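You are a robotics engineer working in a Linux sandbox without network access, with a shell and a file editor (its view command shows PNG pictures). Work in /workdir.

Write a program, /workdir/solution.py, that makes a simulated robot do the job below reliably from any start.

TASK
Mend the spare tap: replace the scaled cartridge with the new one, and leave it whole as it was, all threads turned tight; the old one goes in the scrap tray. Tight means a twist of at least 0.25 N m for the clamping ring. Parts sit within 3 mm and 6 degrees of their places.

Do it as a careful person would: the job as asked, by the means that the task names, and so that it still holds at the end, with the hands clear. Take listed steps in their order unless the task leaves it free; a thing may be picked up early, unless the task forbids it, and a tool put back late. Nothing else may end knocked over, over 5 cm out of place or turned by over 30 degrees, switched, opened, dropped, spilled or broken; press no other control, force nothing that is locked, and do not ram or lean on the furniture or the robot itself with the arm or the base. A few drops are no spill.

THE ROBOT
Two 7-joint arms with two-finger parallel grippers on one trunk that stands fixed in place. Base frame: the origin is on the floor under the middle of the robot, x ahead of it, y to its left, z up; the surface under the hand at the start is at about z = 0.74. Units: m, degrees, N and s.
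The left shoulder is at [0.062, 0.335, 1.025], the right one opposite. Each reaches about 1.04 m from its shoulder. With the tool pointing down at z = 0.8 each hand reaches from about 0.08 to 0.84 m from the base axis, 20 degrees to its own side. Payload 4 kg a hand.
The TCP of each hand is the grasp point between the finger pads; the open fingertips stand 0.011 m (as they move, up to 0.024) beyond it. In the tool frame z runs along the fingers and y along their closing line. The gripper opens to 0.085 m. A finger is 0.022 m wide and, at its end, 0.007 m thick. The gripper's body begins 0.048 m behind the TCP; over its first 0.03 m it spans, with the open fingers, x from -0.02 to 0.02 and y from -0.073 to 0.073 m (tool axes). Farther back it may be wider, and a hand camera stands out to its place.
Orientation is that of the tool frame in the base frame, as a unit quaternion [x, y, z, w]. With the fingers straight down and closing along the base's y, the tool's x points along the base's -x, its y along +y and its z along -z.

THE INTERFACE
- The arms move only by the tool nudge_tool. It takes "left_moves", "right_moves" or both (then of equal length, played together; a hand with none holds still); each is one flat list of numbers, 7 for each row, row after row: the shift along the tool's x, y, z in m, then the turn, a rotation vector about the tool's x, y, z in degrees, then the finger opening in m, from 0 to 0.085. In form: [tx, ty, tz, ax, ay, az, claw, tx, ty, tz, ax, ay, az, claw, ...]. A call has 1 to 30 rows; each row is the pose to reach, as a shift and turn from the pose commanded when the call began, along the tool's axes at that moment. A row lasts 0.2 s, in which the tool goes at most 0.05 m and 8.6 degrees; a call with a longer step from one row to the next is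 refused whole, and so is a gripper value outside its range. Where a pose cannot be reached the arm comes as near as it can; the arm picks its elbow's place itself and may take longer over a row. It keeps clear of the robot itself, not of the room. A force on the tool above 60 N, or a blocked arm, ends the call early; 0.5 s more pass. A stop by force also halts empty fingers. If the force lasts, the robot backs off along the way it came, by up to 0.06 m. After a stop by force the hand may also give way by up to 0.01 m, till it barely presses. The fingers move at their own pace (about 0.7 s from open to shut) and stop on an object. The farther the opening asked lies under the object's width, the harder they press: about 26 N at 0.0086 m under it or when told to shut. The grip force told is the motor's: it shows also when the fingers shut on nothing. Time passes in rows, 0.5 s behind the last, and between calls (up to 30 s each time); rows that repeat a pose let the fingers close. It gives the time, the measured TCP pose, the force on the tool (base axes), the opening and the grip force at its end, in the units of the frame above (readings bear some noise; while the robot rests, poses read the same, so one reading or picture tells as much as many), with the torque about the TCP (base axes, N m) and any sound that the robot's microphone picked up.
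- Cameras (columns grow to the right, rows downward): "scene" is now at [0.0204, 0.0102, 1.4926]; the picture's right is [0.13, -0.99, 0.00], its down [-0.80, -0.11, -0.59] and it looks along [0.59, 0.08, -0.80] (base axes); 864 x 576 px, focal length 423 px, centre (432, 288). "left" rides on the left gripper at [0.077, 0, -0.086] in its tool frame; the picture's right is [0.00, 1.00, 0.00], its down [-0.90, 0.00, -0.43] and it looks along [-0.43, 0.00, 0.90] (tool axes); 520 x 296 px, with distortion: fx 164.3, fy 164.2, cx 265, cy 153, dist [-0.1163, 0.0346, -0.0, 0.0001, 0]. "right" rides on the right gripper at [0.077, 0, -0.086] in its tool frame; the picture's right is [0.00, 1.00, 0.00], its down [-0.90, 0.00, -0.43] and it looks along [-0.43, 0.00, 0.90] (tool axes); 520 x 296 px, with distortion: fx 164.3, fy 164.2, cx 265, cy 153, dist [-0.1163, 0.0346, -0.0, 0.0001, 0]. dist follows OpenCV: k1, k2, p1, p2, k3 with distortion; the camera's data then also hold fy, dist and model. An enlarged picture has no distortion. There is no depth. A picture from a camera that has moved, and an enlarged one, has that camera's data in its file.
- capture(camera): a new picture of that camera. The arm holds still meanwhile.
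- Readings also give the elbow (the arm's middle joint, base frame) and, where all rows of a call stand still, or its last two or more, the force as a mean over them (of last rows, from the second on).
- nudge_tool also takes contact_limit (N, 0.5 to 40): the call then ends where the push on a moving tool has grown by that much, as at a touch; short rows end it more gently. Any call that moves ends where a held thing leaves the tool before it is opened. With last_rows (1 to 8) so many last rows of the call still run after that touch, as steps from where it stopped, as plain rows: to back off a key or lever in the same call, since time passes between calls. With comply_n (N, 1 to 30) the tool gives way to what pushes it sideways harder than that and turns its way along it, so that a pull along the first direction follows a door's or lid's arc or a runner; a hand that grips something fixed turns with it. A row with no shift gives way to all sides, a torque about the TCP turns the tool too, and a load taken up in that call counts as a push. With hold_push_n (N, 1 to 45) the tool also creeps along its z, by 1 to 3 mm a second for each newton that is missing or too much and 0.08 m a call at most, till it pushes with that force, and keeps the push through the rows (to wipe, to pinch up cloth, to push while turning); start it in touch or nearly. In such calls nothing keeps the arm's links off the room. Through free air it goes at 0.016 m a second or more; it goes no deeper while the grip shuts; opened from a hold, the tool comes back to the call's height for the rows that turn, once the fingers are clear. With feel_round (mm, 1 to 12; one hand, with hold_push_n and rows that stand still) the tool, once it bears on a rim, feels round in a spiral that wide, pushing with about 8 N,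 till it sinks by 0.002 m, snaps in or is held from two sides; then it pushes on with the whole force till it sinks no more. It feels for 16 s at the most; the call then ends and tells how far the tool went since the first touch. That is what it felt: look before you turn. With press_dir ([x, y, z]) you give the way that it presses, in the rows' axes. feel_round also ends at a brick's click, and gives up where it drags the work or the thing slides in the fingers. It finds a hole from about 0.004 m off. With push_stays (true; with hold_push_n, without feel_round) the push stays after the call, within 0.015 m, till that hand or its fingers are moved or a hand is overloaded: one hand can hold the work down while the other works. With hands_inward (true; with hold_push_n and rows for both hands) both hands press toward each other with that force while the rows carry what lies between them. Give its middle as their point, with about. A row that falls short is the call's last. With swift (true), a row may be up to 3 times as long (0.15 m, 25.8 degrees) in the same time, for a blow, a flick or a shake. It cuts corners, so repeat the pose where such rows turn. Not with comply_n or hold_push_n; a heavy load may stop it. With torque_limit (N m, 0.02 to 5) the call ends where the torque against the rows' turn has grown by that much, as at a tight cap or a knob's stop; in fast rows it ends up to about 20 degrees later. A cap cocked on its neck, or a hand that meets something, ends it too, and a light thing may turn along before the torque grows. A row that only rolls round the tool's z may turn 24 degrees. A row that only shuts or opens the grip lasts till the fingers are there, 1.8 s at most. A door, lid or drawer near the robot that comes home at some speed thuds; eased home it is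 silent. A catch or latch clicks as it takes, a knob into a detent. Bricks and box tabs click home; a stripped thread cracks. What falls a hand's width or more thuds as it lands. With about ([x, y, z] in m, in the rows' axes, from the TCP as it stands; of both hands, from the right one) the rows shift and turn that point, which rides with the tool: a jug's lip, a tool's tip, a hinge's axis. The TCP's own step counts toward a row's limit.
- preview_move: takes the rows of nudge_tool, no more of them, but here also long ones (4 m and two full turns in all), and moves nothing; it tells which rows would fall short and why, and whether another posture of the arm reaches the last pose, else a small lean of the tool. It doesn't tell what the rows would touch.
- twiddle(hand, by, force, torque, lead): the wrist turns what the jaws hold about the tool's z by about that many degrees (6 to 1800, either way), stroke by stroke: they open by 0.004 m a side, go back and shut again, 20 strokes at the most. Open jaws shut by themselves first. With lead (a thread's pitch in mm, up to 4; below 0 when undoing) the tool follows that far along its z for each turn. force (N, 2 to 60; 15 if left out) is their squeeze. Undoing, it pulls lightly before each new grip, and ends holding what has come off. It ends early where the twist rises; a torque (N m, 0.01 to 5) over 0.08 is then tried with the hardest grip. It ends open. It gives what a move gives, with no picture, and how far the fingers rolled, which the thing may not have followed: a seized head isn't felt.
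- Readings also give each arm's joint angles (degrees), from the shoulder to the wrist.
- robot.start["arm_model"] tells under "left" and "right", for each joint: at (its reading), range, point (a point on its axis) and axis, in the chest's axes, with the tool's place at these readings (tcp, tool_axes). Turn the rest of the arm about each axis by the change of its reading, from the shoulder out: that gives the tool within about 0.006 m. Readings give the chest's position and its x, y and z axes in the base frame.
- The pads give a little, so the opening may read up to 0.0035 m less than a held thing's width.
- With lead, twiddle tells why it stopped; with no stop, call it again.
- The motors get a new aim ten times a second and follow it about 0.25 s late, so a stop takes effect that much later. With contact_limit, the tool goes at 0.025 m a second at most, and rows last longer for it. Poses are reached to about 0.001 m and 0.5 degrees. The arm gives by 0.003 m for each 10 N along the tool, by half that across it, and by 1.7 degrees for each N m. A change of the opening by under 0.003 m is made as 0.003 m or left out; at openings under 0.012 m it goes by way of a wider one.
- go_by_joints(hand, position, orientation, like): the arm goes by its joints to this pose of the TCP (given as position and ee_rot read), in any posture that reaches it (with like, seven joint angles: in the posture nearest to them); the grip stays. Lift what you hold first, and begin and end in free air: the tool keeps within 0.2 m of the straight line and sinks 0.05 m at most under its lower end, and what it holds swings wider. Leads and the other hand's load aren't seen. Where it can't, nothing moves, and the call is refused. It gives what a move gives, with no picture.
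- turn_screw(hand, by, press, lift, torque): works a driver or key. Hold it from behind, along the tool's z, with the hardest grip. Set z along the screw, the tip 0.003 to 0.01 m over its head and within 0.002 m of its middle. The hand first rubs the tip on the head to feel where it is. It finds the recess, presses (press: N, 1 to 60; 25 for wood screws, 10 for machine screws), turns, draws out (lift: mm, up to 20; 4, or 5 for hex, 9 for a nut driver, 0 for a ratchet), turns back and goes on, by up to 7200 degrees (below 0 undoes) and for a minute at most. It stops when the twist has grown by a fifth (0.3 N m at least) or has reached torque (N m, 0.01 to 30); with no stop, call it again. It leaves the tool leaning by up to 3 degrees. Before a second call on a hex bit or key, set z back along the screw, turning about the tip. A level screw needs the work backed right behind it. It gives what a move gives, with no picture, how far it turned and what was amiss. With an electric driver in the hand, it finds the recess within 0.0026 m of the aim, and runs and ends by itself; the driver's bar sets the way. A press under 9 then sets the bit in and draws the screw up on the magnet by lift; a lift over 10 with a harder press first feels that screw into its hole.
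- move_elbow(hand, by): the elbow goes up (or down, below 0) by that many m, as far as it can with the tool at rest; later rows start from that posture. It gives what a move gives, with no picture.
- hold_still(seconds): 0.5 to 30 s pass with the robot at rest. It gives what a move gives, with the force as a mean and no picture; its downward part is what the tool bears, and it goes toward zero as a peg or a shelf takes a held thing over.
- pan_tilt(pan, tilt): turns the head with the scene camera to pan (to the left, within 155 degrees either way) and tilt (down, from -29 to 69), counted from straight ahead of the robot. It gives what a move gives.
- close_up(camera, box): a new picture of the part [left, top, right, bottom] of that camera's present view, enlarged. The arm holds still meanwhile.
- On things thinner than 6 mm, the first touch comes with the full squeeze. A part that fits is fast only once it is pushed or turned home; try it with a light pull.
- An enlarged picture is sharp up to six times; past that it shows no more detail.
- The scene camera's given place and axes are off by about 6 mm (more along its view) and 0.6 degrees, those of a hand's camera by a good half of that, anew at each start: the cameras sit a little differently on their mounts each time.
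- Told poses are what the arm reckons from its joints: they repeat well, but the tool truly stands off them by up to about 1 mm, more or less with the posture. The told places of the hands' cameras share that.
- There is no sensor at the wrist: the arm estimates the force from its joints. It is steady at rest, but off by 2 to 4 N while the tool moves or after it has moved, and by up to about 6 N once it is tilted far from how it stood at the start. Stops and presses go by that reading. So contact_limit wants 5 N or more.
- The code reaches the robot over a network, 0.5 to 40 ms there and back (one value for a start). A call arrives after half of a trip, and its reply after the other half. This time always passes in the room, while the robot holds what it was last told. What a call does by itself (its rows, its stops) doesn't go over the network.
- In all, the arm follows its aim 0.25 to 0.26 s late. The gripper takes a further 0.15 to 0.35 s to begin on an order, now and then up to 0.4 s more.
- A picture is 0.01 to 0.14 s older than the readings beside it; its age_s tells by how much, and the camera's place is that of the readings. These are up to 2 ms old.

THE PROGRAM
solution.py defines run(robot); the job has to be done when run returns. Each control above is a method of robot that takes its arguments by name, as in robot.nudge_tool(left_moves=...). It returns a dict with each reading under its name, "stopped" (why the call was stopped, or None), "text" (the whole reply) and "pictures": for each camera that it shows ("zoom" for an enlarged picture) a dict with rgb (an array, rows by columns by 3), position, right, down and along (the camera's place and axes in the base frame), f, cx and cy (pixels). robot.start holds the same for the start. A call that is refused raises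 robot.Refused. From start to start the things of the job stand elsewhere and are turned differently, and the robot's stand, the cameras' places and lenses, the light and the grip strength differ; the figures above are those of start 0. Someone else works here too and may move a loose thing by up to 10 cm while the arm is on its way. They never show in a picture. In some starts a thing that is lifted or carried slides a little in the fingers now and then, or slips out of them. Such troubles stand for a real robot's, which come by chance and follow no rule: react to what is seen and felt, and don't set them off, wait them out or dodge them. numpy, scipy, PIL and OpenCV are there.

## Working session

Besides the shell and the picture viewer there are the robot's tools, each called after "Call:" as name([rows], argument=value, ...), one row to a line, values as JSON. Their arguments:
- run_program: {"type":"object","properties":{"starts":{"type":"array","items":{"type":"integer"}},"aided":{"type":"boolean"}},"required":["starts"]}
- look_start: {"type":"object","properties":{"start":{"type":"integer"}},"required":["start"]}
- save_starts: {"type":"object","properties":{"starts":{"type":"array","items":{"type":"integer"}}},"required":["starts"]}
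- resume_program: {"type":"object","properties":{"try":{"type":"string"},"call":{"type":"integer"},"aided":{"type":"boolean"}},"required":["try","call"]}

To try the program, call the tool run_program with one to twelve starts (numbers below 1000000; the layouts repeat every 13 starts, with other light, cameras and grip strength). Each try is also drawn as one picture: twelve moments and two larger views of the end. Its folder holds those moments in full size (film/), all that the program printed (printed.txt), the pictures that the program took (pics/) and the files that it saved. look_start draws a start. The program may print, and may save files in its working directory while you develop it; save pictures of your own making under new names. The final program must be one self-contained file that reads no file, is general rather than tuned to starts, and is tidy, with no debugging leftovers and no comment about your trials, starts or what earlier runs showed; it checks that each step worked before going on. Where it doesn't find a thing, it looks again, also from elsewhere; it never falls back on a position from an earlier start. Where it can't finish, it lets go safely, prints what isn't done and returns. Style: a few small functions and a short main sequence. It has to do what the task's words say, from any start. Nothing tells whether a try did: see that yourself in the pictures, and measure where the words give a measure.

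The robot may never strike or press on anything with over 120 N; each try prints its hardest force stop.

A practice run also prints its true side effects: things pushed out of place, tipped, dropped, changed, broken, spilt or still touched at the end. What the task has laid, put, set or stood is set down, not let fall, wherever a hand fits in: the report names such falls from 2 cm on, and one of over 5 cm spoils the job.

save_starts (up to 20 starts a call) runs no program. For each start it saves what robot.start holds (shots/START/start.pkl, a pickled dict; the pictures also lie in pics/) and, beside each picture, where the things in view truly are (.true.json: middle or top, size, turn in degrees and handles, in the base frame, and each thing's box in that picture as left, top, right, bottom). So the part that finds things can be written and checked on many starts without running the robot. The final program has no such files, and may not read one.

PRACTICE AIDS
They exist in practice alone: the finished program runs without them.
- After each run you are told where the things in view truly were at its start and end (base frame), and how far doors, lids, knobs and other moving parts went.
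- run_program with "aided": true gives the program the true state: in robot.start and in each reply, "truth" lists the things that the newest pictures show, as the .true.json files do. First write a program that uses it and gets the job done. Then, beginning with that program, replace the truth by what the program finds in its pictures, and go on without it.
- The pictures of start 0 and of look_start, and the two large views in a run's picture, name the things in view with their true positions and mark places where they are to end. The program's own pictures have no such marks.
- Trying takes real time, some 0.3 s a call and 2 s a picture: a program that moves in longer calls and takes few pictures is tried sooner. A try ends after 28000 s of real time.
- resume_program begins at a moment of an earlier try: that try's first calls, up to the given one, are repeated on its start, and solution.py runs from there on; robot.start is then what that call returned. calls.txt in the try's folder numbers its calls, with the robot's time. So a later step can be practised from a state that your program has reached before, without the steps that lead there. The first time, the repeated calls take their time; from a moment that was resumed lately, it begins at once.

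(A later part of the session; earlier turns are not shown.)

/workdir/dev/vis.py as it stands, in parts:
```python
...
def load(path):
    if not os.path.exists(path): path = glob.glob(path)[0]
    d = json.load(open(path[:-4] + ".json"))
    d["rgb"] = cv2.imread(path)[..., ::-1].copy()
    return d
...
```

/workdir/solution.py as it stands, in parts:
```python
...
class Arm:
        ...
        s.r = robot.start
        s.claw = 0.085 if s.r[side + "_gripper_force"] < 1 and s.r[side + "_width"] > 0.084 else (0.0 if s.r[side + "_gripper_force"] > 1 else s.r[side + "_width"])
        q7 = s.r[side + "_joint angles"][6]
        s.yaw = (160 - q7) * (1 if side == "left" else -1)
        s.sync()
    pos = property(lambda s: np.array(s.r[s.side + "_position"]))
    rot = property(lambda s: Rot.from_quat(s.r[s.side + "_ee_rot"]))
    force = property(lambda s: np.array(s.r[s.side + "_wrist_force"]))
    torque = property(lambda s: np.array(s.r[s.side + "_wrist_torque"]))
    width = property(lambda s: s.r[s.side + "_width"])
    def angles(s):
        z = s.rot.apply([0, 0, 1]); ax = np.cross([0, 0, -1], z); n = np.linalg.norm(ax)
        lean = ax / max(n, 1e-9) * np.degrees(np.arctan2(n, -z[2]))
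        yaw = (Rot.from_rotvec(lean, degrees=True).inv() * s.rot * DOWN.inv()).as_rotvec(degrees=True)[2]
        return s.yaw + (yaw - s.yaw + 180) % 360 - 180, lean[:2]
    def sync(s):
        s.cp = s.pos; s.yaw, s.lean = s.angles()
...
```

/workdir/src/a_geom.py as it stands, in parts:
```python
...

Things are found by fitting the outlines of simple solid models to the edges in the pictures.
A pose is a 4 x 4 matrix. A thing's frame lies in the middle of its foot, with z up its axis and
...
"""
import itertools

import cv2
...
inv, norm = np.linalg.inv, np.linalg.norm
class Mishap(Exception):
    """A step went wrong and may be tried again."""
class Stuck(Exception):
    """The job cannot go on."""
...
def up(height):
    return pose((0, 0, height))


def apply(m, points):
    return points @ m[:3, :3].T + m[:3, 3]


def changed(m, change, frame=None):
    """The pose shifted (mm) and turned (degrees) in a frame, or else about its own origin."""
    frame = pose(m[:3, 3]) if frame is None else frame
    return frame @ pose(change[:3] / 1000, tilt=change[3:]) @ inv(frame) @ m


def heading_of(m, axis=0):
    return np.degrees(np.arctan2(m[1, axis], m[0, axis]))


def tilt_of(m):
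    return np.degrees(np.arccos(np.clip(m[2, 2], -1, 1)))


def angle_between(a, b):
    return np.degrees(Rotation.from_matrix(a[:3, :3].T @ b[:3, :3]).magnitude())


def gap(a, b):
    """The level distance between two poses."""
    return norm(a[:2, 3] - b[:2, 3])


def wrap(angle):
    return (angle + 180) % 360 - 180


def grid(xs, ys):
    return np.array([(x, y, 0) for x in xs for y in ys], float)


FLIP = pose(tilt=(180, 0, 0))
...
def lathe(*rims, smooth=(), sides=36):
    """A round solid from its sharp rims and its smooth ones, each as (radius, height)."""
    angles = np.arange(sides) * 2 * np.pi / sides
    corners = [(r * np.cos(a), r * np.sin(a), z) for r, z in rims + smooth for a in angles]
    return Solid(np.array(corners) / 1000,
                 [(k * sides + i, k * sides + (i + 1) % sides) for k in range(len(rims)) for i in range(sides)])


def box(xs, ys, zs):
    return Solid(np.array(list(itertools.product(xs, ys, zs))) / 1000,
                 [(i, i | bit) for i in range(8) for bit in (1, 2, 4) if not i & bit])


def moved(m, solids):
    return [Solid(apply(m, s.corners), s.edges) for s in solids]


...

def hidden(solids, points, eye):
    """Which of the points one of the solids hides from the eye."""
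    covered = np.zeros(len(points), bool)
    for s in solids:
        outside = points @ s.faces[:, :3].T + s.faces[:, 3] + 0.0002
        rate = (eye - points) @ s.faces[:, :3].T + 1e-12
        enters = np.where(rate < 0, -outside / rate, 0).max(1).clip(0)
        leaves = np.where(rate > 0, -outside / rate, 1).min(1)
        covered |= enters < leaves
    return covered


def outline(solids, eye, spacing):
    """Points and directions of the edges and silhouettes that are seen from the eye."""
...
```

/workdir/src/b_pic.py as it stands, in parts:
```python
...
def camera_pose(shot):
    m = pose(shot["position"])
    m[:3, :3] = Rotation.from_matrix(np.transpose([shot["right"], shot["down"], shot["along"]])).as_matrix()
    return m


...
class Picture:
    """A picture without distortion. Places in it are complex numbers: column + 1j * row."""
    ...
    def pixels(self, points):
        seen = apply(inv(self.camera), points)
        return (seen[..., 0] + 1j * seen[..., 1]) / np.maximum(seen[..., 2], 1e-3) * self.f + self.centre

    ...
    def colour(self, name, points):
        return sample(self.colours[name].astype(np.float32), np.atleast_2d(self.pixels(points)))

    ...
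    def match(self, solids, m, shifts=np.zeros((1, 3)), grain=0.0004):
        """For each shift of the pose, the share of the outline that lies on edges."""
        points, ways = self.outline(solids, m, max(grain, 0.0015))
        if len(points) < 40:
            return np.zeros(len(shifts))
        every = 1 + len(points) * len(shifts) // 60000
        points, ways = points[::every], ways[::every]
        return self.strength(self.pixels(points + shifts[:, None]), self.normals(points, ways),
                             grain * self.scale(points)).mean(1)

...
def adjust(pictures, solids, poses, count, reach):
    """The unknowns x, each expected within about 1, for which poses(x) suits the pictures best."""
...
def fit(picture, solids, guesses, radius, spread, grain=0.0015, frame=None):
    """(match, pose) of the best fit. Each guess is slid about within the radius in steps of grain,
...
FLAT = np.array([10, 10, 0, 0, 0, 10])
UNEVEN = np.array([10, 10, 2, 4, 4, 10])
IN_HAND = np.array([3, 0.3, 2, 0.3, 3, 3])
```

View /tmp/m.png

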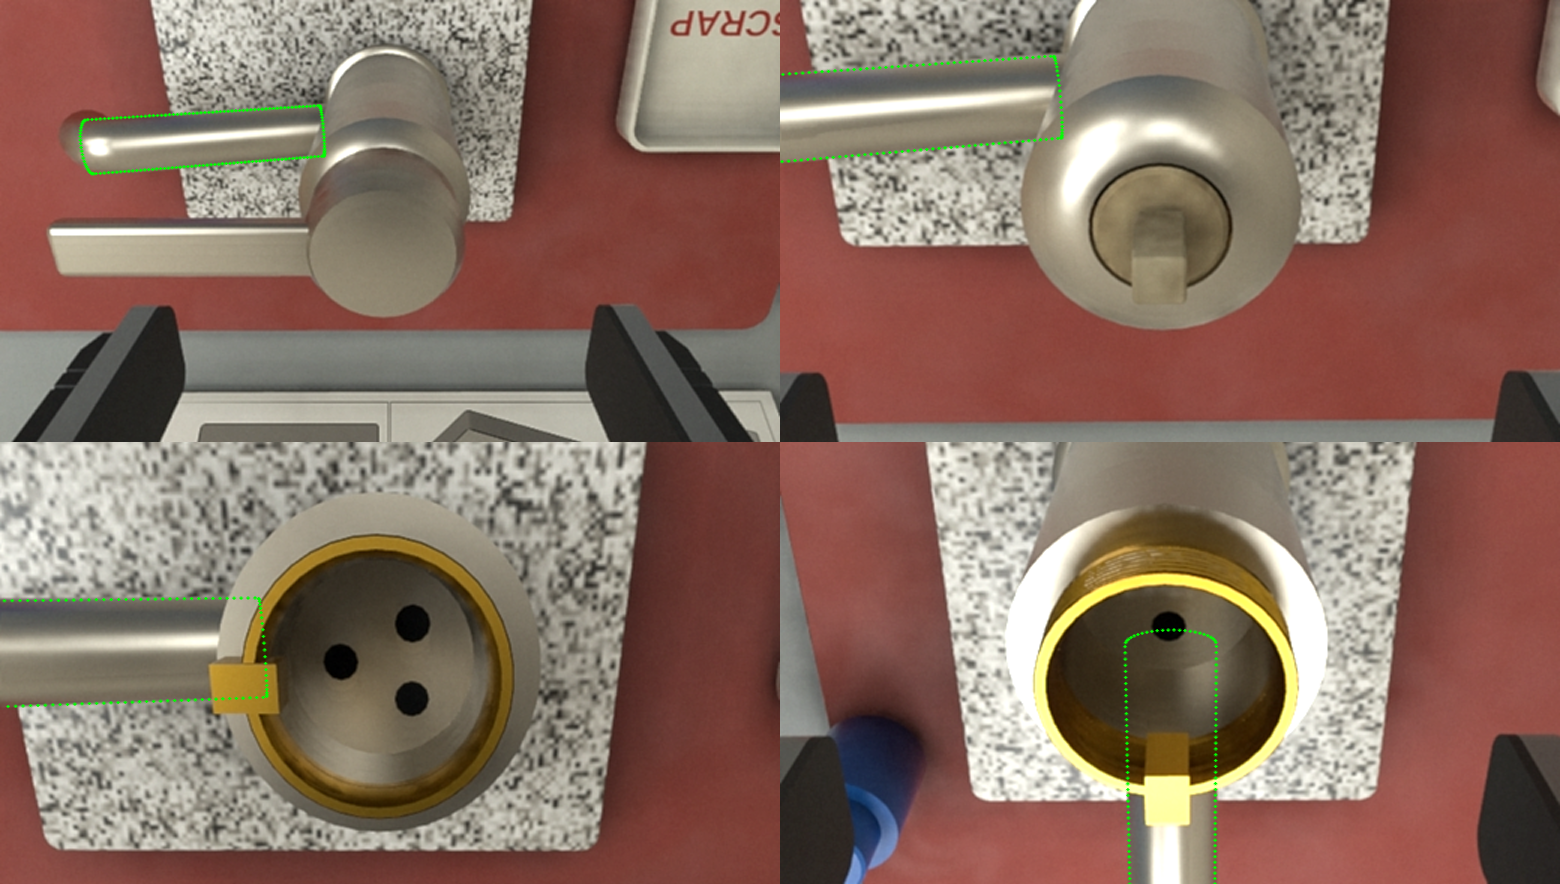

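```bash
cd /workdir && python3 - <<'E'
s=open('src/b_pic.py').read()
s=s.replace("every = 1 + len(points) * len(shifts) // 60000","every = 1 + len(points) // 200 if len(shifts) > 1 else 1")
open('src/b_pic.py','w').write(s)
s=open('src/a_geom.py').read()
s=s.replace('''def hidden(solids''','''def skin(solids):
    """Points all over the solids' surfaces."""
    points = [s.corners for s in solids]
    for s in solids:
        ranges = [np.linspace(a, b, 2 + int((b - a) / 0.006)) for a, b in zip(s.corners.min(0), s.corners.max(0))]
        lattice = np.array(list(itertools.product(*ranges)))
        depth = -(lattice @ s.faces[:, :3].T + s.faces[:, 3]).max(1)
        points.append(lattice[(depth > -1e-5) & (depth < 0.004)])
    return np.concatenate(points)


def hidden(solids''')
s=s.replace("import itertools\n","import functools\nimport itertools\n")
open('src/a_geom.py','w').write(s)
E
cat > src/c_things.py <<'E'
# ------------------------------------------------------------------ the things of the job

UPRIGHT, ON_SIDE, UPSIDE_DOWN = (0, 0, 0), (0, -90, 0), (0, 180, 0)


class Thing:
    """waist: height and width at which it is held; faces: in how many directions it can be held;
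    seat: its foot's height in the tap; entry: how far above the seat it has to be lined up."""

    def __init__(self, name, solids, colour="plain", waist=(0, 0), faces=12, seat=0, entry=0, rests=(UPRIGHT,)):
        self.name, self.solids, self.colour, self.skin = name, solids, colour, skin(solids)
        self.waist, self.faces, self.seat, self.entry, self.rests = waist, faces, seat, entry, rests
        self.middle = (self.skin.min(0) + self.skin.max(0)) / 2
        self.pose, self.lost = None, True

    def place(self):
        return apply(self.pose, self.middle)

    def rested(self, m, floor):
        """The pose, raised or lowered onto a floor."""
        return up(floor - apply(m, self.skin)[:, 2].min()) @ m

    def attitudes(self):
        """The ways in which it can lie on a floor, with its middle over the origin."""
        for tilt in self.rests:
            alike = tilt != ON_SIDE and self.faces > 2
            for heading in [0] if alike else range(0, 360, 12):
                yield self.rested(pose(heading=heading) @ pose(tilt=tilt) @ pose(-self.middle), 0)


def cartridge(name, colour):
    solids = [lathe((17.5, 0), (17.5, 36)), lathe((12.5, 50), smooth=((12.5, 36), (11.5, 51))),
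              box((-4.4, 4.4), (-4.4, 4.4), (51, 71)), box((17, 20.3), (-2.3, 2.3), (28, 36))]
    return Thing(name, solids, colour, (0.061, 0.009), 4, seat=0.092, entry=0.036, rests=(UPRIGHT, ON_SIDE))


def lever():
    solids = [lathe((22, 0), (22, 19), (18.7, 25), smooth=((9, 25.8),)), box((20, 87), (-7, 7), (16, 22))]
    return Thing("lever", solids, "plain", (0.010, 0.044), 2, seat=0.144, entry=0.019,
                 rests=(UPRIGHT, (0, 177, 0), (90, 8, 8), (-90, 8, -8)))


def shroud():
    solids = [lathe((26.5, 0), (26.5, 19), (13.2, 27), (24.5, 0))]
    return Thing("shroud", solids, "plain", (0.010, 0.053), seat=0.116, entry=0.017,
                 rests=(UPRIGHT, ON_SIDE, UPSIDE_DOWN))


def ring():
    solids = [lathe((23.2, 0), (23.2, 15), (13, 15), (20.8, 0))]
    return Thing("clamping ring", solids, "brass", (0.008, 0.0475), seat=0.118, entry=0.012,
                 rests=(UPRIGHT, ON_SIDE, UPSIDE_DOWN))


def tap():
    spout = moved(pose((0, 0, 0.062), tilt=(0, 79, 0)), [lathe(smooth=((10.5, 20), (10.5, 128)), sides=24)])
    return Thing("tap", [box((-64, 105), (-61, 61), (0, 27.5)), lathe((26.5, 27.5), (26.5, 116.5)),
                         lathe((20.4, 116.5), (20.4, 128), (18.6, 128)), *spout], faces=1)


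def tray():
    walls = [box(xs, (-57, 57), (4, 24)) for xs in ((-50, -47), (47, 50))]
    walls += [box((-47, 47), ys, (4, 24)) for ys in ((-60, -57), (57, 60))]
    return Thing("scrap tray", [box((-47, 47), (-57, 57), (0, 4)), *walls], faces=2)


def board():
    return Thing("board", [box((-265, 265), (-135, 135), (0, 8))], "red", faces=2)


E
cat > src/d_arm.py <<'E'
# ------------------------------------------------------------------ an arm

WIDE = 0.085


def fingertips(opening):
    """How far the fingertips stand beyond the TCP."""
    return np.interp(opening, [0.025, 0.045, 0.053, 0.07, WIDE], [0.0243, 0.022, 0.0208, 0.017, 0.011])


@functools.cache
def hand_shape(opening):
    """The hand's solids in the tool frame, the camera last, and points all over them."""
    half, tip = opening * 500, fingertips(opening) * 1000
    solids = [box((-wide, wide), (side * half, side * (half + thick)), (start, end))
              for side in (-1, 1)
              for wide, thick, start, end in ((11, 7, tip - 38, tip), (11, 14, tip - 38, tip - 16), (14, 31, -48, tip - 38))]
    solids += [box((-20, 20), (-half - 31, half + 31), (-78, -48)), lathe((45, -78), (45, -160)),
               box((30, 102), (-62, 62), (-125, -80))]
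    return solids, skin(solids)


class Arm:
    """One arm. Its heading is the direction in which its camera stands out."""

    def __init__(self, job, side):
        self.job, self.side, self.sign = job, side, 1 if side == "left" else -1
        self.shoulder = np.array([0.06, 0.33 * self.sign, 1.025])
        self.lens = job.reply["pictures"][side]
        self.mount, self.mount_error = inv(self.pose) @ camera_pose(self.lens), np.eye(4)
        self.opening = WIDE
        self.part = self.hold = self.held_width = None

    def read(self, name):
        return self.job.reply[f"{self.side}_{name}"]

    @property
    def pose(self):
        return pose(self.read("position"), tilt=Rotation.from_quat(self.read("ee_rot")).as_rotvec(degrees=True))

    @property
    def wrist(self):
        """The last joint's angle, counted as a roll about the tool's z."""
        return self.read("joint angles")[6] * self.sign

    def bearing(self, place):
        return np.degrees(np.arctan2(*(place - self.shoulder)[1::-1]))

    def over(self, place, heading=None):
        """The hand pointing down at a place, by default with the wrist at ease."""
        return pose(place, self.bearing(place) - 60 * self.sign if heading is None else heading) @ FLIP

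    def strain(self, m):
        """How far from ease the wrist is at a pose; infinite if it cannot get there."""
        wrist = apply(m, np.array([0, 0, -0.31]))
        twist = wrap(self.bearing(m[:3, 3]) - heading_of(m, 1) - 90) * self.sign
        return abs(twist - 60) if 0.25 < norm(wrist - self.shoulder) < 0.728 and abs(twist) < 145 else np.inf

    def path(self, goal, step):
        """Poses from here to the goal, rolling the way that the wrist allows."""
        start = self.pose
        change = inv(start) @ goal
        turn = Rotation.from_matrix(change[:3, :3])
        roll = np.degrees(2 * np.arctan2(*turn.as_quat()[2:]))
        swing = (turn * Rotation.from_euler("z", -roll, degrees=True)).as_rotvec(degrees=True)
        if abs(wrap(roll)) > 20:
            roll = wrap(self.wrist + roll) - self.wrist
        else:
            roll = wrap(roll)
        count = 1 + int(max(norm(change[:3, 3]) / step, np.hypot(roll, norm(swing)) / 8))
        return [start @ pose(change[:3, 3] * s, roll * s, swing * s) for s in np.linspace(0, 1, count + 1)]

    def follow(self, poses, **options):
        """Go from the first pose through the others. Tells whether something stopped the arm."""
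        for first in range(0, len(poses) - 1, 30):
            rows = [inv(poses[first]) @ m for m in poses[first + 1:first + 31]]
            moves = [float(v) for m in rows for v in
                     (*m[:3, 3], *Rotation.from_matrix(m[:3, :3]).as_rotvec(degrees=True), self.opening)]
            self.job.reply = self.job.robot.nudge_tool(**{f"{self.side}_moves": moves}, **options)
            log_move(self, poses[-1], options)  #dev
            self.check_hold()
            if self.job.reply["stopped"]:
                return True
        return False

    def check_hold(self):
        if self.part:
            part, self.part.pose = self.part, self.pose @ self.hold
            if self.read("width") < self.held_width - 0.005 or "left the tool" in (self.job.reply["stopped"] or ""):
                self.part, part.lost = None, True
                raise Mishap(f"the {part.name} slipped out of the hand")

    def move(self, goal, step=0.025, **options):
        return self.follow(self.path(goal, step), **options)

    def feel(self, goal, force=6):
        """Move slowly. Tells whether the hand touched something on the way."""
        return self.move(goal, 0.004, contact_limit=force)

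    def line_up(self, goal):
        """Come down to the goal in steps, each of which makes up for the last one's error."""
        for height in (0.008, 0.003, 0):
            self.move(up(height) @ goal)

    def roll(self, angle, step=22, **options):
        """Turn about the tool's z alone; clockwise, seen from above, when pointing down."""
        count = 1 + int(abs(angle) / step)
        return self.follow([pose(heading=a) for a in np.linspace(0, angle, count + 1)], **options)

    def stay(self, rows=1, **options):
        return self.follow([np.eye(4)] * (rows + 1), **options)

    def grip(self, opening):
        self.opening, self.part = min(round(opening, 3), WIDE), None
        self.stay()

    def look(self, points):
        """An enlarged picture of these points from the hand's camera."""
        seen = apply(inv(self.pose @ self.mount), points)
        rays = seen[:, :2] / np.maximum(seen[:, 2:], 0.03)
        squares = (rays ** 2).sum(1, keepdims=True).clip(0, 2)
        bend = 1 + self.lens["dist"][0] * squares + self.lens["dist"][1] * squares ** 2
        at = rays * bend * self.lens["f"] + (self.lens["cx"], self.lens["cy"])
        picture = Picture(self.job.close_up(self.side, at, self.lens), self.mount_error)
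        picture.screens = moved(self.pose, hand_shape(round(max(self.read("width"), 0), 3))[0][:-2])
        return picture


E
cat > src/e_job.py <<'E'
# ------------------------------------------------------------------ what is known of the bench

class Job:
    def __init__(self, robot):
        self.robot, self.reply = robot, robot.start
        self.arms = [Arm(self, "left"), Arm(self, "right")]
        self.arm = self.busy = None
        self.table = 0.74
        self.board, self.tap, self.tray = board(), tap(), tray()
        self.lever, self.shroud, self.ring = lever(), shroud(), ring()
        self.old, self.new = cartridge("scaled cartridge", "plain"), cartridge("new cartridge", "blue")
        self.things = [self.board, self.tap, self.tray, self.lever, self.shroud, self.ring, self.old, self.new]
        self.fitted = {part: up(part.seat) for part in (self.old, self.ring, self.shroud, self.lever)}

    def close_up(self, camera, pixels, whole):
        size = np.array(whole["rgb"].shape[1::-1])
        low = np.clip(pixels.min(0) - 8, 0, size - 50)
        high = np.clip(pixels.max(0) + 8, low + 50, size)
        return self.robot.close_up(camera=camera, box=[int(v) for v in (*low, *high)])["pictures"]["zoom"]

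    def shape(self, thing):
        """A thing's solids; the tap's include the parts fitted to it."""
        parts = self.fitted.items() if thing is self.tap else ()
        return thing.solids + [s for part, m in parts for s in moved(m, part.solids)]

    def note(self, thing, m):
        thing.pose, thing.lost = m, False
        for part, seat in self.fitted.items() if thing is self.tap else ():
            part.pose, part.lost = m @ seat, False

    def others(self, thing):
        return [t for t in self.things[1:] if t is not thing and not t.lost]

    def obstacles(self, without=None):
        points = [apply(t.pose, t.skin) for t in self.others(without)]
        return cKDTree(np.concatenate(points + [np.zeros((1, 3))]))

    def floors(self, place, doubt=0.0, without=None):
        """The heights of the surfaces that may lie under a place."""
        points = place + grid((-doubt, 0, doubt), (-doubt, 0, doubt))
        heights = np.full(len(points), self.table)
        for thing in (self.board, self.tray, self.tap):
            if thing is not without and not thing.lost:
                deck, local = thing.solids[0].corners, apply(inv(thing.pose), points)
                heights[((local > deck.min(0)) & (local < deck.max(0)))[:, :2].all(1)] = thing.pose[2, 3] + deck[:, 2].max()
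        return sorted(set(heights))

    def on_axis(self, part):
        """Whether the part is in or on top of the tap."""
        return gap(part.pose, self.tap.pose) < 0.02 and part.pose[2, 3] > self.tap.pose[2, 3] + 0.07


def clearance(obstacles, points):
    return min(obstacles.query(points, distance_upper_bound=0.05)[0].min(), 0.05)


def arc(job, arm, goal):
    """Poses from here to the goal, raised as far as the things in the way demand."""
    obstacles, body = job.obstacles(arm.part), hand_shape(round(max(arm.read("width"), arm.opening), 3))[1]
    if arm.part:
        body = np.concatenate([body, apply(arm.hold, arm.part.skin)])
    poses, heights = arm.path(goal, 0.025), []
    for m in poses:
        points = apply(m, body)
        rise = max(0, job.table + 0.03 - points[:, 2].min())
        while clearance(obstacles, points + (0, 0, rise)) < 0.012:
            rise += 0.005
        heights.append(m[2, 3] + rise)
    heights = np.minimum(np.maximum.accumulate(heights), np.maximum.accumulate(heights[::-1])[::-1])
    apart = abs(np.subtract.outer(np.arange(len(poses)), np.arange(len(poses))))
    heights = (heights - 0.025 * np.maximum(apart - 1, 0) * (apart.T >= 0)).max(1)
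    return [up(h - m[2, 3]) @ m for h, m in zip(heights, poses)]


def travel(job, arm, goal):
    """Go to the goal, or as near above it as is clear. The other arm makes way first."""
    if job.busy not in (arm, None):
        rest(job, job.busy)
    job.busy = arm
    poses = arc(job, arm, goal)
    for _ in range(3):
        if poses[0][2, 3] < arm.pose[2, 3] + 0.004:
            break
        arm.move(poses[0])
        poses = arc(job, arm, goal)
    if arm.follow(poses):
        raise Mishap("the arm met something on its way")
    if norm(arm.pose[:3, 3] - poses[-1][:3, 3]) > 0.006:
        arm.move(poses[-1])


def rest(job, arm):
    goal = arm.over(arm.shoulder + (0.3, 0, 0.06))
    travel(job, arm, pose(goal[:3, 3], heading_of(arm.pose)) @ FLIP if arm.pose[2, 3] > 1.05 else goal)
    job.busy = None


E
cat > src/f_find.py <<'E'
# ------------------------------------------------------------------ finding things

SEEN = 0.33


def judge(job, picture, thing, guesses, radius, spread, grain=0.0015, frame=None):
    """(match, pose) of a thing in a picture; no match if the colour there is not the thing's."""
    screens = picture.screens
    picture.screens = screens + [s for t in job.others(thing) if t is not job.tray
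                                 and not (thing is job.tap and t in job.fitted) for s in moved(t.pose, t.solids)]
    match, m = fit(picture, job.shape(thing), guesses, radius, spread, grain, frame)
    inside = apply(m, thing.skin[::5] * 0.85 + thing.middle * 0.15)
    share = picture.colour(thing.colour, inside).mean()
    log_fit(job, picture, thing, match, m, share)  #dev
    picture.screens = screens
    return (match if share > 0.25 else 0), m


def around(thing, margin):
    points = apply(thing.pose, thing.skin[::9])
    return np.concatenate([points + shift for shift in grid((-margin, margin), (-margin, margin))])


def look_at(job, arm, thing):
    """A picture of a thing; of the tap, its top and the block behind it."""
    if thing is job.tap:
        return arm.look(apply(thing.pose, grid((-0.04, 0.04), (-0.04, 0.04)).repeat(2, 0) + [(0, 0, 0.09), (0, 0, 0.17)] * 4))
    return arm.look(around(thing, 0.012))


def confirm(job, picture, thing, radius=0.012):
    """Measure a thing near where it is thought to be."""
    guesses, fixture = [thing.pose], thing in (job.tap, job.tray)
    if not fixture and not job.on_axis(thing):
        guesses = [thing.rested(thing.pose, floor) for floor in job.floors(thing.place(), 0.02)]
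    match, m = judge(job, picture, thing, guesses, radius, FLAT)
    if not fixture:
        better, n = judge(job, picture, thing, [m, thing.pose], 0.003, UNEVEN)
        match, m = (better, n) if better > match + 0.08 else (match, m)
    if match < SEEN:
        thing.lost = True
        raise Mishap(f"the {thing.name} is not where it was")
    job.note(thing, m)


def arm_for(job, place):
    return job.arm if job.arm.strain(job.arm.over(place)) < np.inf else job.arms[int(place[1] < 0)]


def camera_over(job, arm, place, height):
    """Bring a hand's camera over a place, or as near to that as the arm reaches."""
    goal = arm.over(np.array([*place[:2], height])) @ pose((-arm.mount[0, 3], 0, 0))
    away = goal[:3, 3] + (0, 0, 0.31) - arm.shoulder
    limit = np.sqrt(0.72 ** 2 - away[2] ** 2)
    goal[:2, 3] -= away[:2] * max(0, 1 - limit / norm(away[:2]))
    travel(job, arm, goal)


def guesses_near(job, picture, thing, centre):
    """Ways in which the thing might lie round the centre, where the picture shows anything like it."""
    attitudes, guesses = list(thing.attitudes()), []
    for cell in centre + grid(*[np.arange(-0.09, 0.1, 0.06)] * 2):
        patch = cell + grid(*[np.linspace(-0.04, 0.04, 30)] * 2) + (0, 0, 0.015)
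        if picture.colour(thing.colour, patch).mean() > 0.01:
            guesses += [pose((*cell[:2], floor)) @ m for floor in job.floors(cell, 0.03, thing) for m in attitudes]
    return guesses


def guesses_on_tap(job, part):
    """Ways in which the part might have fallen back on the tap."""
    tilts = [UPRIGHT] + [(15 * np.cos(a), 15 * np.sin(a), 0) for a in np.arange(6) * np.pi / 3]
    return [job.tap.pose @ pose((0, 0, part.seat + height), tilt=tilt)
            for height in np.arange(0, 0.04, 0.006) for tilt in tilts]


def search(job, thing):
    """Look for a thing from above, first where it was last and then all over the bench."""
    last = thing.place() if thing.pose is not None else job.board.place()
    tiles = apply(job.board.pose, grid(np.arange(-0.4, 0.41, 0.2), np.arange(-0.3, 0.11, 0.2)))
    for centre in [last, *sorted(tiles, key=lambda t: norm(t - last))]:
        centre = np.array([*centre[:2], job.table])
        arm = arm_for(job, centre + (0, 0, 0.1))
        camera_over(job, arm, centre, job.table + 0.23)
        picture = arm.look(centre + grid((-0.15, 0.15), (-0.15, 0.15)) + (0, 0, 0.02))
        found = [(0, None)]
        if guesses := guesses_near(job, picture, thing, centre):
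            found.append(judge(job, picture, thing, guesses, 0.03, FLAT, 0.003))
        if thing.seat and gap(pose(centre), job.tap.pose) < 0.08:
            found.append(judge(job, picture, thing, guesses_on_tap(job, thing), 0.006, UNEVEN))
        match, m = max(found, key=lambda f: f[0])
        if match > SEEN and identify(job, thing, m):
            return
    raise Stuck(f"the {thing.name} was not found")


def identify(job, thing, m):
    """Check a find from close by, and tell which way a standing cartridge's lug points."""
    thing.pose = m
    if thing in (job.tap, job.tray):
        job.note(thing, m)
        return True
    arm = arm_for(job, thing.place())
    camera_over(job, arm, thing.place(), thing.place()[2] + 0.09)
    picture = look_at(job, arm, thing)
    try:
        confirm(job, picture, thing)
    except Mishap:
        return False
    if thing.faces == 4 and tilt_of(thing.pose) < 45:
        _, m = judge(job, picture, thing, [thing.pose @ pose(heading=h) for h in range(0, 90, 10)], 0.0015, FLAT)
        lug = grid((0.019, 0.0195), (-0.001, 0, 0.001)) + (0, 0, 0.036)
        thing.pose = max((m @ pose(heading=h) for h in range(0, 360, 90)),
                         key=lambda n: picture.colour(thing.colour, apply(n, lug)).mean())
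        log_lug(job, picture, thing, m, lug)  #dev
    return True


def biggest_patch(picture, colour, height):
    """Where the biggest patch of a colour lies on a level plane: its outline's points, or None."""
    xs, ys = np.arange(0.2, 1.0, 0.003), np.arange(-0.7, 0.7, 0.003)
    mask = picture.colour(colour, (grid(xs, ys) + (0, 0, height)).reshape(len(xs), len(ys), 3)) > 0.5
    patches = cv2.findContours(mask.astype(np.uint8), cv2.RETR_EXTERNAL, cv2.CHAIN_APPROX_NONE)[0]
    if patches:
        columns, rows = max(patches, key=cv2.contourArea)[:, 0].T
        return np.transpose([xs[rows], ys[columns]]).astype(np.float32)


def find_board(job):
    for pan in (None, 0, 25, -25):
        if pan is not None:
            job.reply = job.robot.pan_tilt(pan=pan, tilt=50)
        shot = job.robot.capture(camera="scene")["pictures"]["scene"]
        patch = biggest_patch(Picture(shot), "red", job.table + 0.008)
        if patch is not None:
            middle, sides, angle = cv2.minAreaRect(patch)
            if abs(max(sides) - 0.53) < 0.08:
                heading = (angle + 90 * (sides[1] > sides[0])) % 180 - 180
                job.note(job.board, pose((*middle, job.table), heading))
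                return shot
    raise Stuck("the work board was not found")


def survey(job):
    """Find the board, tap, tray and new cartridge roughly, with the head's camera."""
    for arm in job.arms:
        rest(job, arm)
    shot = find_board(job)
    region = apply(job.board.pose, grid((-0.3, 0.3), (-0.28, 0.2)))
    at = Picture(shot).pixels(np.concatenate([region, region + (0, 0, 0.1)]))
    picture = Picture(job.close_up("scene", np.transpose([at.real, at.imag]), shot))
    for thing, turn in ((job.tap, 360), (job.tray, 180)):
        guesses = [job.board.pose @ pose((x, 0, 0.008), h) for x in (-0.13, 0.13) for h in range(0, turn, 15)]
        match, m = judge(job, picture, thing, guesses, 0.13, FLAT, 0.004)
        if match > 0.2:
            job.note(thing, m)
    patch = biggest_patch(picture, "blue", job.table + 0.025)
    if patch is not None:
        job.new.pose = pose((*patch.mean(0), job.table))
    job.arm = job.arms[int(job.board.pose[1, 3] < 0)]
    if job.tap.lost:
        search(job, job.tap)
    job.arm = job.arms[int(job.tap.pose[1, 3] < 0)]


def calibrate(job):
    """Feel how high the tap is, and see it from both sides to learn how the hand's camera sits."""
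    arm, tap, rough = job.arm, job.tap, job.tap.pose
    top, turns = 0.170, [(180, 0.05), (0, 0.05), (0, 0.01)]

    def above(turn, height):
        return arm.over(apply(tap.pose, np.array([0, 0, top + height])), heading_of(tap.pose) + turn + 90 - 90 * arm.sign)

    if tap.lost:
        search(job, tap)
    arm.opening = 0.0
    travel(job, arm, above(0, 0.06))
    confirm(job, look_at(job, arm, tap), tap, 0.04)
    arm.move(above(0, 0.04))
    if not arm.feel(above(0, 0.005)):
        raise Mishap("the tap's top was not felt")
    rise = arm.pose[2, 3] - fingertips(0) - top - tap.pose[2, 3]
    log(f"rise {rise:.4f} tcp z {arm.pose[2, 3]:.4f}")  #dev
    job.table += rise
    job.note(tap, up(rise) @ tap.pose)
    arm.opening, pictures = WIDE, []
    arm.move(above(0, 0.05))
    for turn, height in turns:
        arm.roll(wrap(arm.wrist + heading_of(arm.pose) - heading_of(above(turn, height))) - arm.wrist)
        arm.move(above(turn, height))
        pictures.append(look_at(job, arm, tap))

    def error(x):
        return changed(np.eye(4), x[:6] * (2, 2, 3, 0.3, 0.3, 0.3))

    def poses(x):
        return [p.camera @ inv(error(x)) @ inv(p.camera) @ changed(tap.pose, x[6:] @ np.diag(FLAT)[FLAT > 0]) for p in pictures]

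    x = adjust(pictures, job.shape(tap), poses, 9, 0.007)
    matches = [p.match(job.shape(tap), m)[0] for p, m in zip(pictures, poses(x))]
    log(f"calibration {x[:6] * (2, 2, 3, 0.3, 0.3, 0.3)} {np.array(matches)}")  #dev
    for p, m in zip(pictures, poses(x)): log_fit(job, p, tap, p.match(job.shape(tap), m)[0], m, 1)  #dev
    if min(matches) < SEEN:
        raise Mishap("the tap was not seen well")
    arm.mount_error = arm.mount_error @ error(x)
    job.note(tap, changed(tap.pose, x[6:] @ np.diag(FLAT)[FLAT > 0]))
    shift = tap.pose[:3, 3] - rough[:3, 3]
    for thing in (job.board, job.tray, job.new):
        if thing.pose is not None and norm(shift) < 0.03:
            thing.pose = pose(shift) @ thing.pose


E
cat > src/g_handle.py <<'E'
# ------------------------------------------------------------------ picking up and setting down

def grips(part, leans):
    """Ways to hold the part as it lies: (the hand's pose in the part's frame, width, lean)."""
    lying = 45 < tilt_of(part.pose) < 135
    for lean in leans:
        height, width = (0.018, 0.035) if part.faces == 4 and (lying or lean) else part.waist
        room = width / 2 if lying else min(height, 0.010)
        bite = min(0.012, (room - 0.0015 - 0.011 * abs(np.sin(np.radians(lean)))) / np.cos(np.radians(lean)))
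        centre, first = apply(part.pose, np.array([0, 0, height])), heading_of(part.pose, 2 if lying else 0)
        for heading in first + np.arange(0, 360, 180 if lying else 360 / part.faces):
            hand = pose(centre, heading) @ pose(tilt=(0, lean, 0)) @ FLIP @ up(bite - fingertips(width))
            yield inv(part.pose) @ hand, width, lean


def cost(obstacles, arm, hand, width):
    """How awkward a pose of the hand is; infinite if it is out of reach or touches something."""
    points = apply(hand, hand_shape(round(width + 0.02, 3))[1])
    room = min(clearance(obstacles, points + (0, 0, rise)) for rise in (0, 0.02, 0.04))
    if room < 0.005 or arm.strain(up(0.04) @ hand) == np.inf:
        return np.inf
    return arm.strain(hand) + 5000 * max(0, 0.02 - room)


def best_grip(job, arms, part, options, goal=None):
    """The handiest (arm, grip, width) for these options, or None."""
    obstacles, ranked = job.obstacles(part), []
    for arm, (grip, width, lean) in itertools.product(arms, list(options)):
        price = cost(obstacles, arm, part.pose @ grip, width) + 5 * abs(lean) + 400 * (arm is not job.arm)
        ranked.append((price + (0 if goal is None else arm.strain(goal @ grip)), arm, grip, width))
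    price, *choice = min(ranked, key=lambda r: r[0], default=(np.inf,))
    return choice if price < np.inf else None


def pick(job, part, arm, grip, width):
    """Look once more from just above, then go down and close on the part."""
    thing = job.tap if part in job.fitted else part
    if arm.opening != round(width + 0.02, 3):
        arm.opening = round(width + 0.02, 3)
    for _ in range(3):
        travel(job, arm, up(0.04) @ part.pose @ grip)
        before = part.pose
        confirm(job, look_at(job, arm, thing), thing)
        if gap(before, part.pose) < 0.006:
            break
    arm.move(up(0.025) @ part.pose @ grip)
    if arm.feel(part.pose @ grip, 8) and arm.pose[2, 3] > (part.pose @ grip)[2, 3] + 0.003:
        thing.lost = True
        raise Mishap(f"the fingers met something above the {part.name}")
    arm.grip(0)
    if abs(arm.read("width") - width) > 0.004:
        thing.lost = True
        arm.grip(width + 0.02)
        raise Mishap(f"the fingers missed the {part.name}")
    hold = inv(arm.pose) @ part.pose
    arm.part, arm.held_width = part, arm.read("width")
    arm.hold = pose((0, -(hold @ grip)[1, 3], 0)) @ hold


def free_spot(job, arm, attitudes):
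    """A pose for the held part on the table before the board, clear of everything else."""
    part, obstacles, ranked = arm.part, job.obstacles(arm.part), []
    for spot in apply(job.board.pose, grid(np.arange(-0.27, 0.28, 0.03), (-0.2, -0.25))):
        for attitude in attitudes:
            m = part.rested(pose(spot) @ attitude, job.table)
            price = job.arm.strain(job.arm.over(spot + (0, 0, 0.12))) + 1000 * (gap(m, job.tap.pose) + 0.3 * gap(m, part.pose))
            ranked.append((price + arm.strain(m @ inv(arm.hold)), m))
    for price, m in sorted(ranked, key=lambda r: r[0]):
        if price < np.inf and clearance(obstacles, apply(m, part.skin)) > 0.045 \
                and cost(obstacles, arm, m @ inv(arm.hold), arm.held_width) < np.inf:
            return m
    raise Stuck(f"there is no free place for the {part.name}")


def set_down(job, arm, goal):
    part, hand = arm.part, goal @ inv(arm.hold)
    travel(job, arm, up(0.025) @ hand)
    arm.move(up(0.015) @ hand)
    arm.feel(up(-0.004) @ hand)
    log(f"set down {part.name} high {arm.pose[2, 3] - hand[2, 3]:.4f}")  #dev
    arm.grip(arm.held_width + 0.02)
    part.pose = up(goal[2, 3] - part.pose[2, 3]) @ part.pose


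def park(job, arm, turn=np.eye(4)):
    """Set the held part down on a free spot, after turning it over as told."""
    attitude = turn @ arm.part.pose
    attitude[:3, 3] = 0
    nearest = min(((pose(heading=h) @ pose(tilt=tilt)) for tilt in arm.part.rests for h in range(0, 360, 2)),
                  key=lambda m: angle_between(m, attitude))
    headings = range(0, 360, 30) if arm.part.faces > 2 else (0, 180)
    set_down(job, arm, free_spot(job, arm, [pose(heading=h) @ nearest for h in headings]))


def turn_up(job, part):
    """Give a fallen part a quarter turn toward upright. Tells whether a hand could get at it."""
    options = [(g, w, 0) for g, w, _ in grips(part, [30]) if tilt_of(part.pose) > 135 or g[2, 0] > 0]
    choice = best_grip(job, job.arms, part, options)
    if choice:
        pick(job, part, *choice)
        arm = choice[0]
        park(job, arm, pose(tilt=90 * arm.pose[:3, 1]))
        part.lost = True
    return bool(choice)


def lay_ready(job, part, goal=None):
    """Bring the part to stand where the working hand can take it from above; gives that grip."""
    for _ in range(6):
        for arm in job.arms:
            if arm.part:
                park(job, arm)
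        for thing in (job.tap, part):
            if thing.lost:
                search(job, thing)
        if tilt_of(part.pose) < 45:
            if choice := best_grip(job, [job.arm], part, grips(part, [0]), goal):
                return choice
        elif turn_up(job, part):
            continue
        choice = best_grip(job, job.arms, part, grips(part, [0, 20, -20, 35, -35]))
        if not choice:
            break
        pick(job, part, *choice)
    raise Stuck(f"no hand can get at the {part.name}")


E
cat > src/h_steps.py <<'E'
# ------------------------------------------------------------------ the steps

PITCH, THREAD = 0.0015, 1110


def take_off(job, part):
    """Pull a part off the tap and stand it on the table."""
    arm = job.arm
    if not arm.part:
        if part.lost and part not in job.fitted:
            search(job, part)
        if not job.on_axis(part):
            return
        pick(job, part, *lay_ready(job, part))
    if part in job.fitted:
        del job.fitted[part]
        arm.move(up(0.02) @ arm.pose, 0.006)
    park(job, arm)


def stroke_start(job, wrist):
    """Open the fingers, roll back to that wrist angle and take the ring again, on the tap's axis."""
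    arm, ring = job.arm, job.ring
    arm.grip(ring.waist[1] + 0.014)
    arm.roll(wrist - arm.wrist)
    confirm(job, look_at(job, arm, job.tap), job.tap)
    goal = arm.over(ring.pose[:3, 3] + (0, 0, fingertips(ring.waist[1]) + 0.002), heading_of(arm.pose))
    for _ in range(3):
        if norm(arm.pose[:3, 3] - goal[:3, 3]) > 0.0007:
            arm.move(goal)
    arm.grip(0)
    if abs(arm.read("width") - ring.waist[1]) > 0.003:
        raise Mishap("the fingers missed the ring")


def turn_ring(job, angle, **options):
    """Roll the hand with the ring. Gives how far it went and whether something stopped it."""
    arm, ring = job.arm, job.ring
    start = heading_of(arm.pose)
    stopped = arm.roll(angle, **options)
    turned = (start - heading_of(arm.pose) + 15 * np.sign(angle)) % (360 * np.sign(angle)) - 15 * np.sign(angle)
    height = np.clip(job.fitted[ring][2, 3] - turned / 360 * PITCH, ring.seat, ring.seat + THREAD / 360 * PITCH)
    job.fitted[ring] = up(height)
    log(f"turned {turned:.0f} stopped {stopped} ring z {height - ring.seat:.4f}")  #dev
    return turned, stopped


def unscrew(job, ring):
    arm, undone = job.arm, 0
    pick(job, ring, *lay_ready(job, ring))
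    arm.part = None
    while undone < 2.5 * THREAD:
        arm.move(up(0.0015) @ arm.pose)
        undone -= turn_ring(job, -160 * 1 - arm.wrist)[0]
        if undone > THREAD + 20:
            arm.part, arm.hold = ring, inv(arm.pose) @ job.tap.pose @ job.fitted[ring]
            if not arm.feel(up(0.008) @ arm.pose):
                del job.fitted[ring]
                return
        stroke_start(job, 160)
    raise Stuck("the clamping ring does not come off")


def scrap(job, part):
    """Set the old cartridge down in the tray."""
    tray = job.tray
    if tray.lost:
        search(job, tray)
    if not job.arm.part:
        pick(job, part, *lay_ready(job, part))
    arm = job.arm
    job.fitted.pop(part, None)
    for _ in range(3):
        goals = [tray.pose @ pose(spot + (0, 0, 0.004)) for spot in grid(*[np.arange(-0.02, 0.021, 0.005)] * 2)]
        goals = [pose(m[:3, 3], heading_of(part.pose)) for m in goals]
        goal = min(goals, key=lambda m: gap(m, tray.pose) + min(arm.strain(up(0.04) @ m @ inv(arm.hold)), 1000) // 1000)
        travel(job, arm, up(0.04) @ goal @ inv(arm.hold))
        before = tray.pose
        confirm(job, look_at(job, arm, tray), tray, 0.024)
        if gap(before, tray.pose) < 0.004:
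            break
    set_down(job, arm, goal)


def sight(job, arm):
    """With a part over the tap, measure how it sits in the hand and where the tap is."""
    part, picture = arm.part, look_at(job, arm, job.tap)
    pads = arm.pose @ up(0.012)
    guesses = [changed(part.pose, np.array([0, 0, z, 0, tilt, 0]), pads) for z in (0, 4, 8) for tilt in (0, 10, -10)]
    match, m = judge(job, picture, part, guesses, 0.003, IN_HAND, frame=pads)
    log_hold(arm, m)  #dev
    if match > SEEN:
        part.pose, arm.hold = m, inv(arm.pose) @ m
    confirm(job, picture, job.tap)
    return match > SEEN


def put_on(job, part, proud):
    """Lower a part onto the tap till it rests, at most so far above its seat; it stays in the hand."""
    arm, tap = job.arm, job.tap

    def hand(height):
        heading = heading_of(part.pose if part.faces == 12 else tap.pose)
        return pose(apply(tap.pose, np.array([0, 0, part.seat + height])), heading) @ inv(arm.hold)

    def too_high():
        log(f"put_on {part.name} high {arm.pose[2, 3] - hand(0)[2, 3]:.4f} off {arm.pose[:2, 3] - hand(0)[:2, 3]}")  #dev
        return arm.pose[2, 3] - hand(0)[2, 3] > proud

    if tap.lost:
        search(job, tap)
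    if not arm.part:
        pick(job, part, *lay_ready(job, part, None if part.faces == 12 else tap.pose))
    travel(job, arm, hand(part.entry + 0.014))
    if not sight(job, arm) or tilt_of(arm.hold @ FLIP) > 6:
        park(job, arm)
        part.lost = True
        raise Mishap(f"the {part.name} sat askew in the hand")
    arm.line_up(hand(part.entry + 0.003))
    arm.feel(hand(-0.003))
    if too_high():
        arm.stay(2, hold_push_n=10, feel_round=3)
    if too_high():
        park(job, arm)
        part.lost = True
        raise Mishap(f"the {part.name} did not go on")


def leave_on(job, part, height=0.0):
    job.arm.grip(job.arm.held_width + 0.02)
    job.fitted[part] = up(part.seat + height)
    job.note(job.tap, job.tap.pose)


def insert(job, part):
    put_on(job, part, 0.004)
    leave_on(job, part)


def press_on(job, part):
    """Put a push-fit part on and press it till it snaps home."""
    put_on(job, part, 0.006)
    for force in (24, 30, 36):
        job.arm.stay(5, hold_push_n=force)
        if "snap" in job.reply["text"]:
            return leave_on(job, part)
    job.arm.move(up(0.03) @ job.arm.pose, 0.006)
    park(job, job.arm)
    raise Mishap(f"the {part.name} did not snap home")


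def screw_on(job, ring):
    arm, done = job.arm, 0
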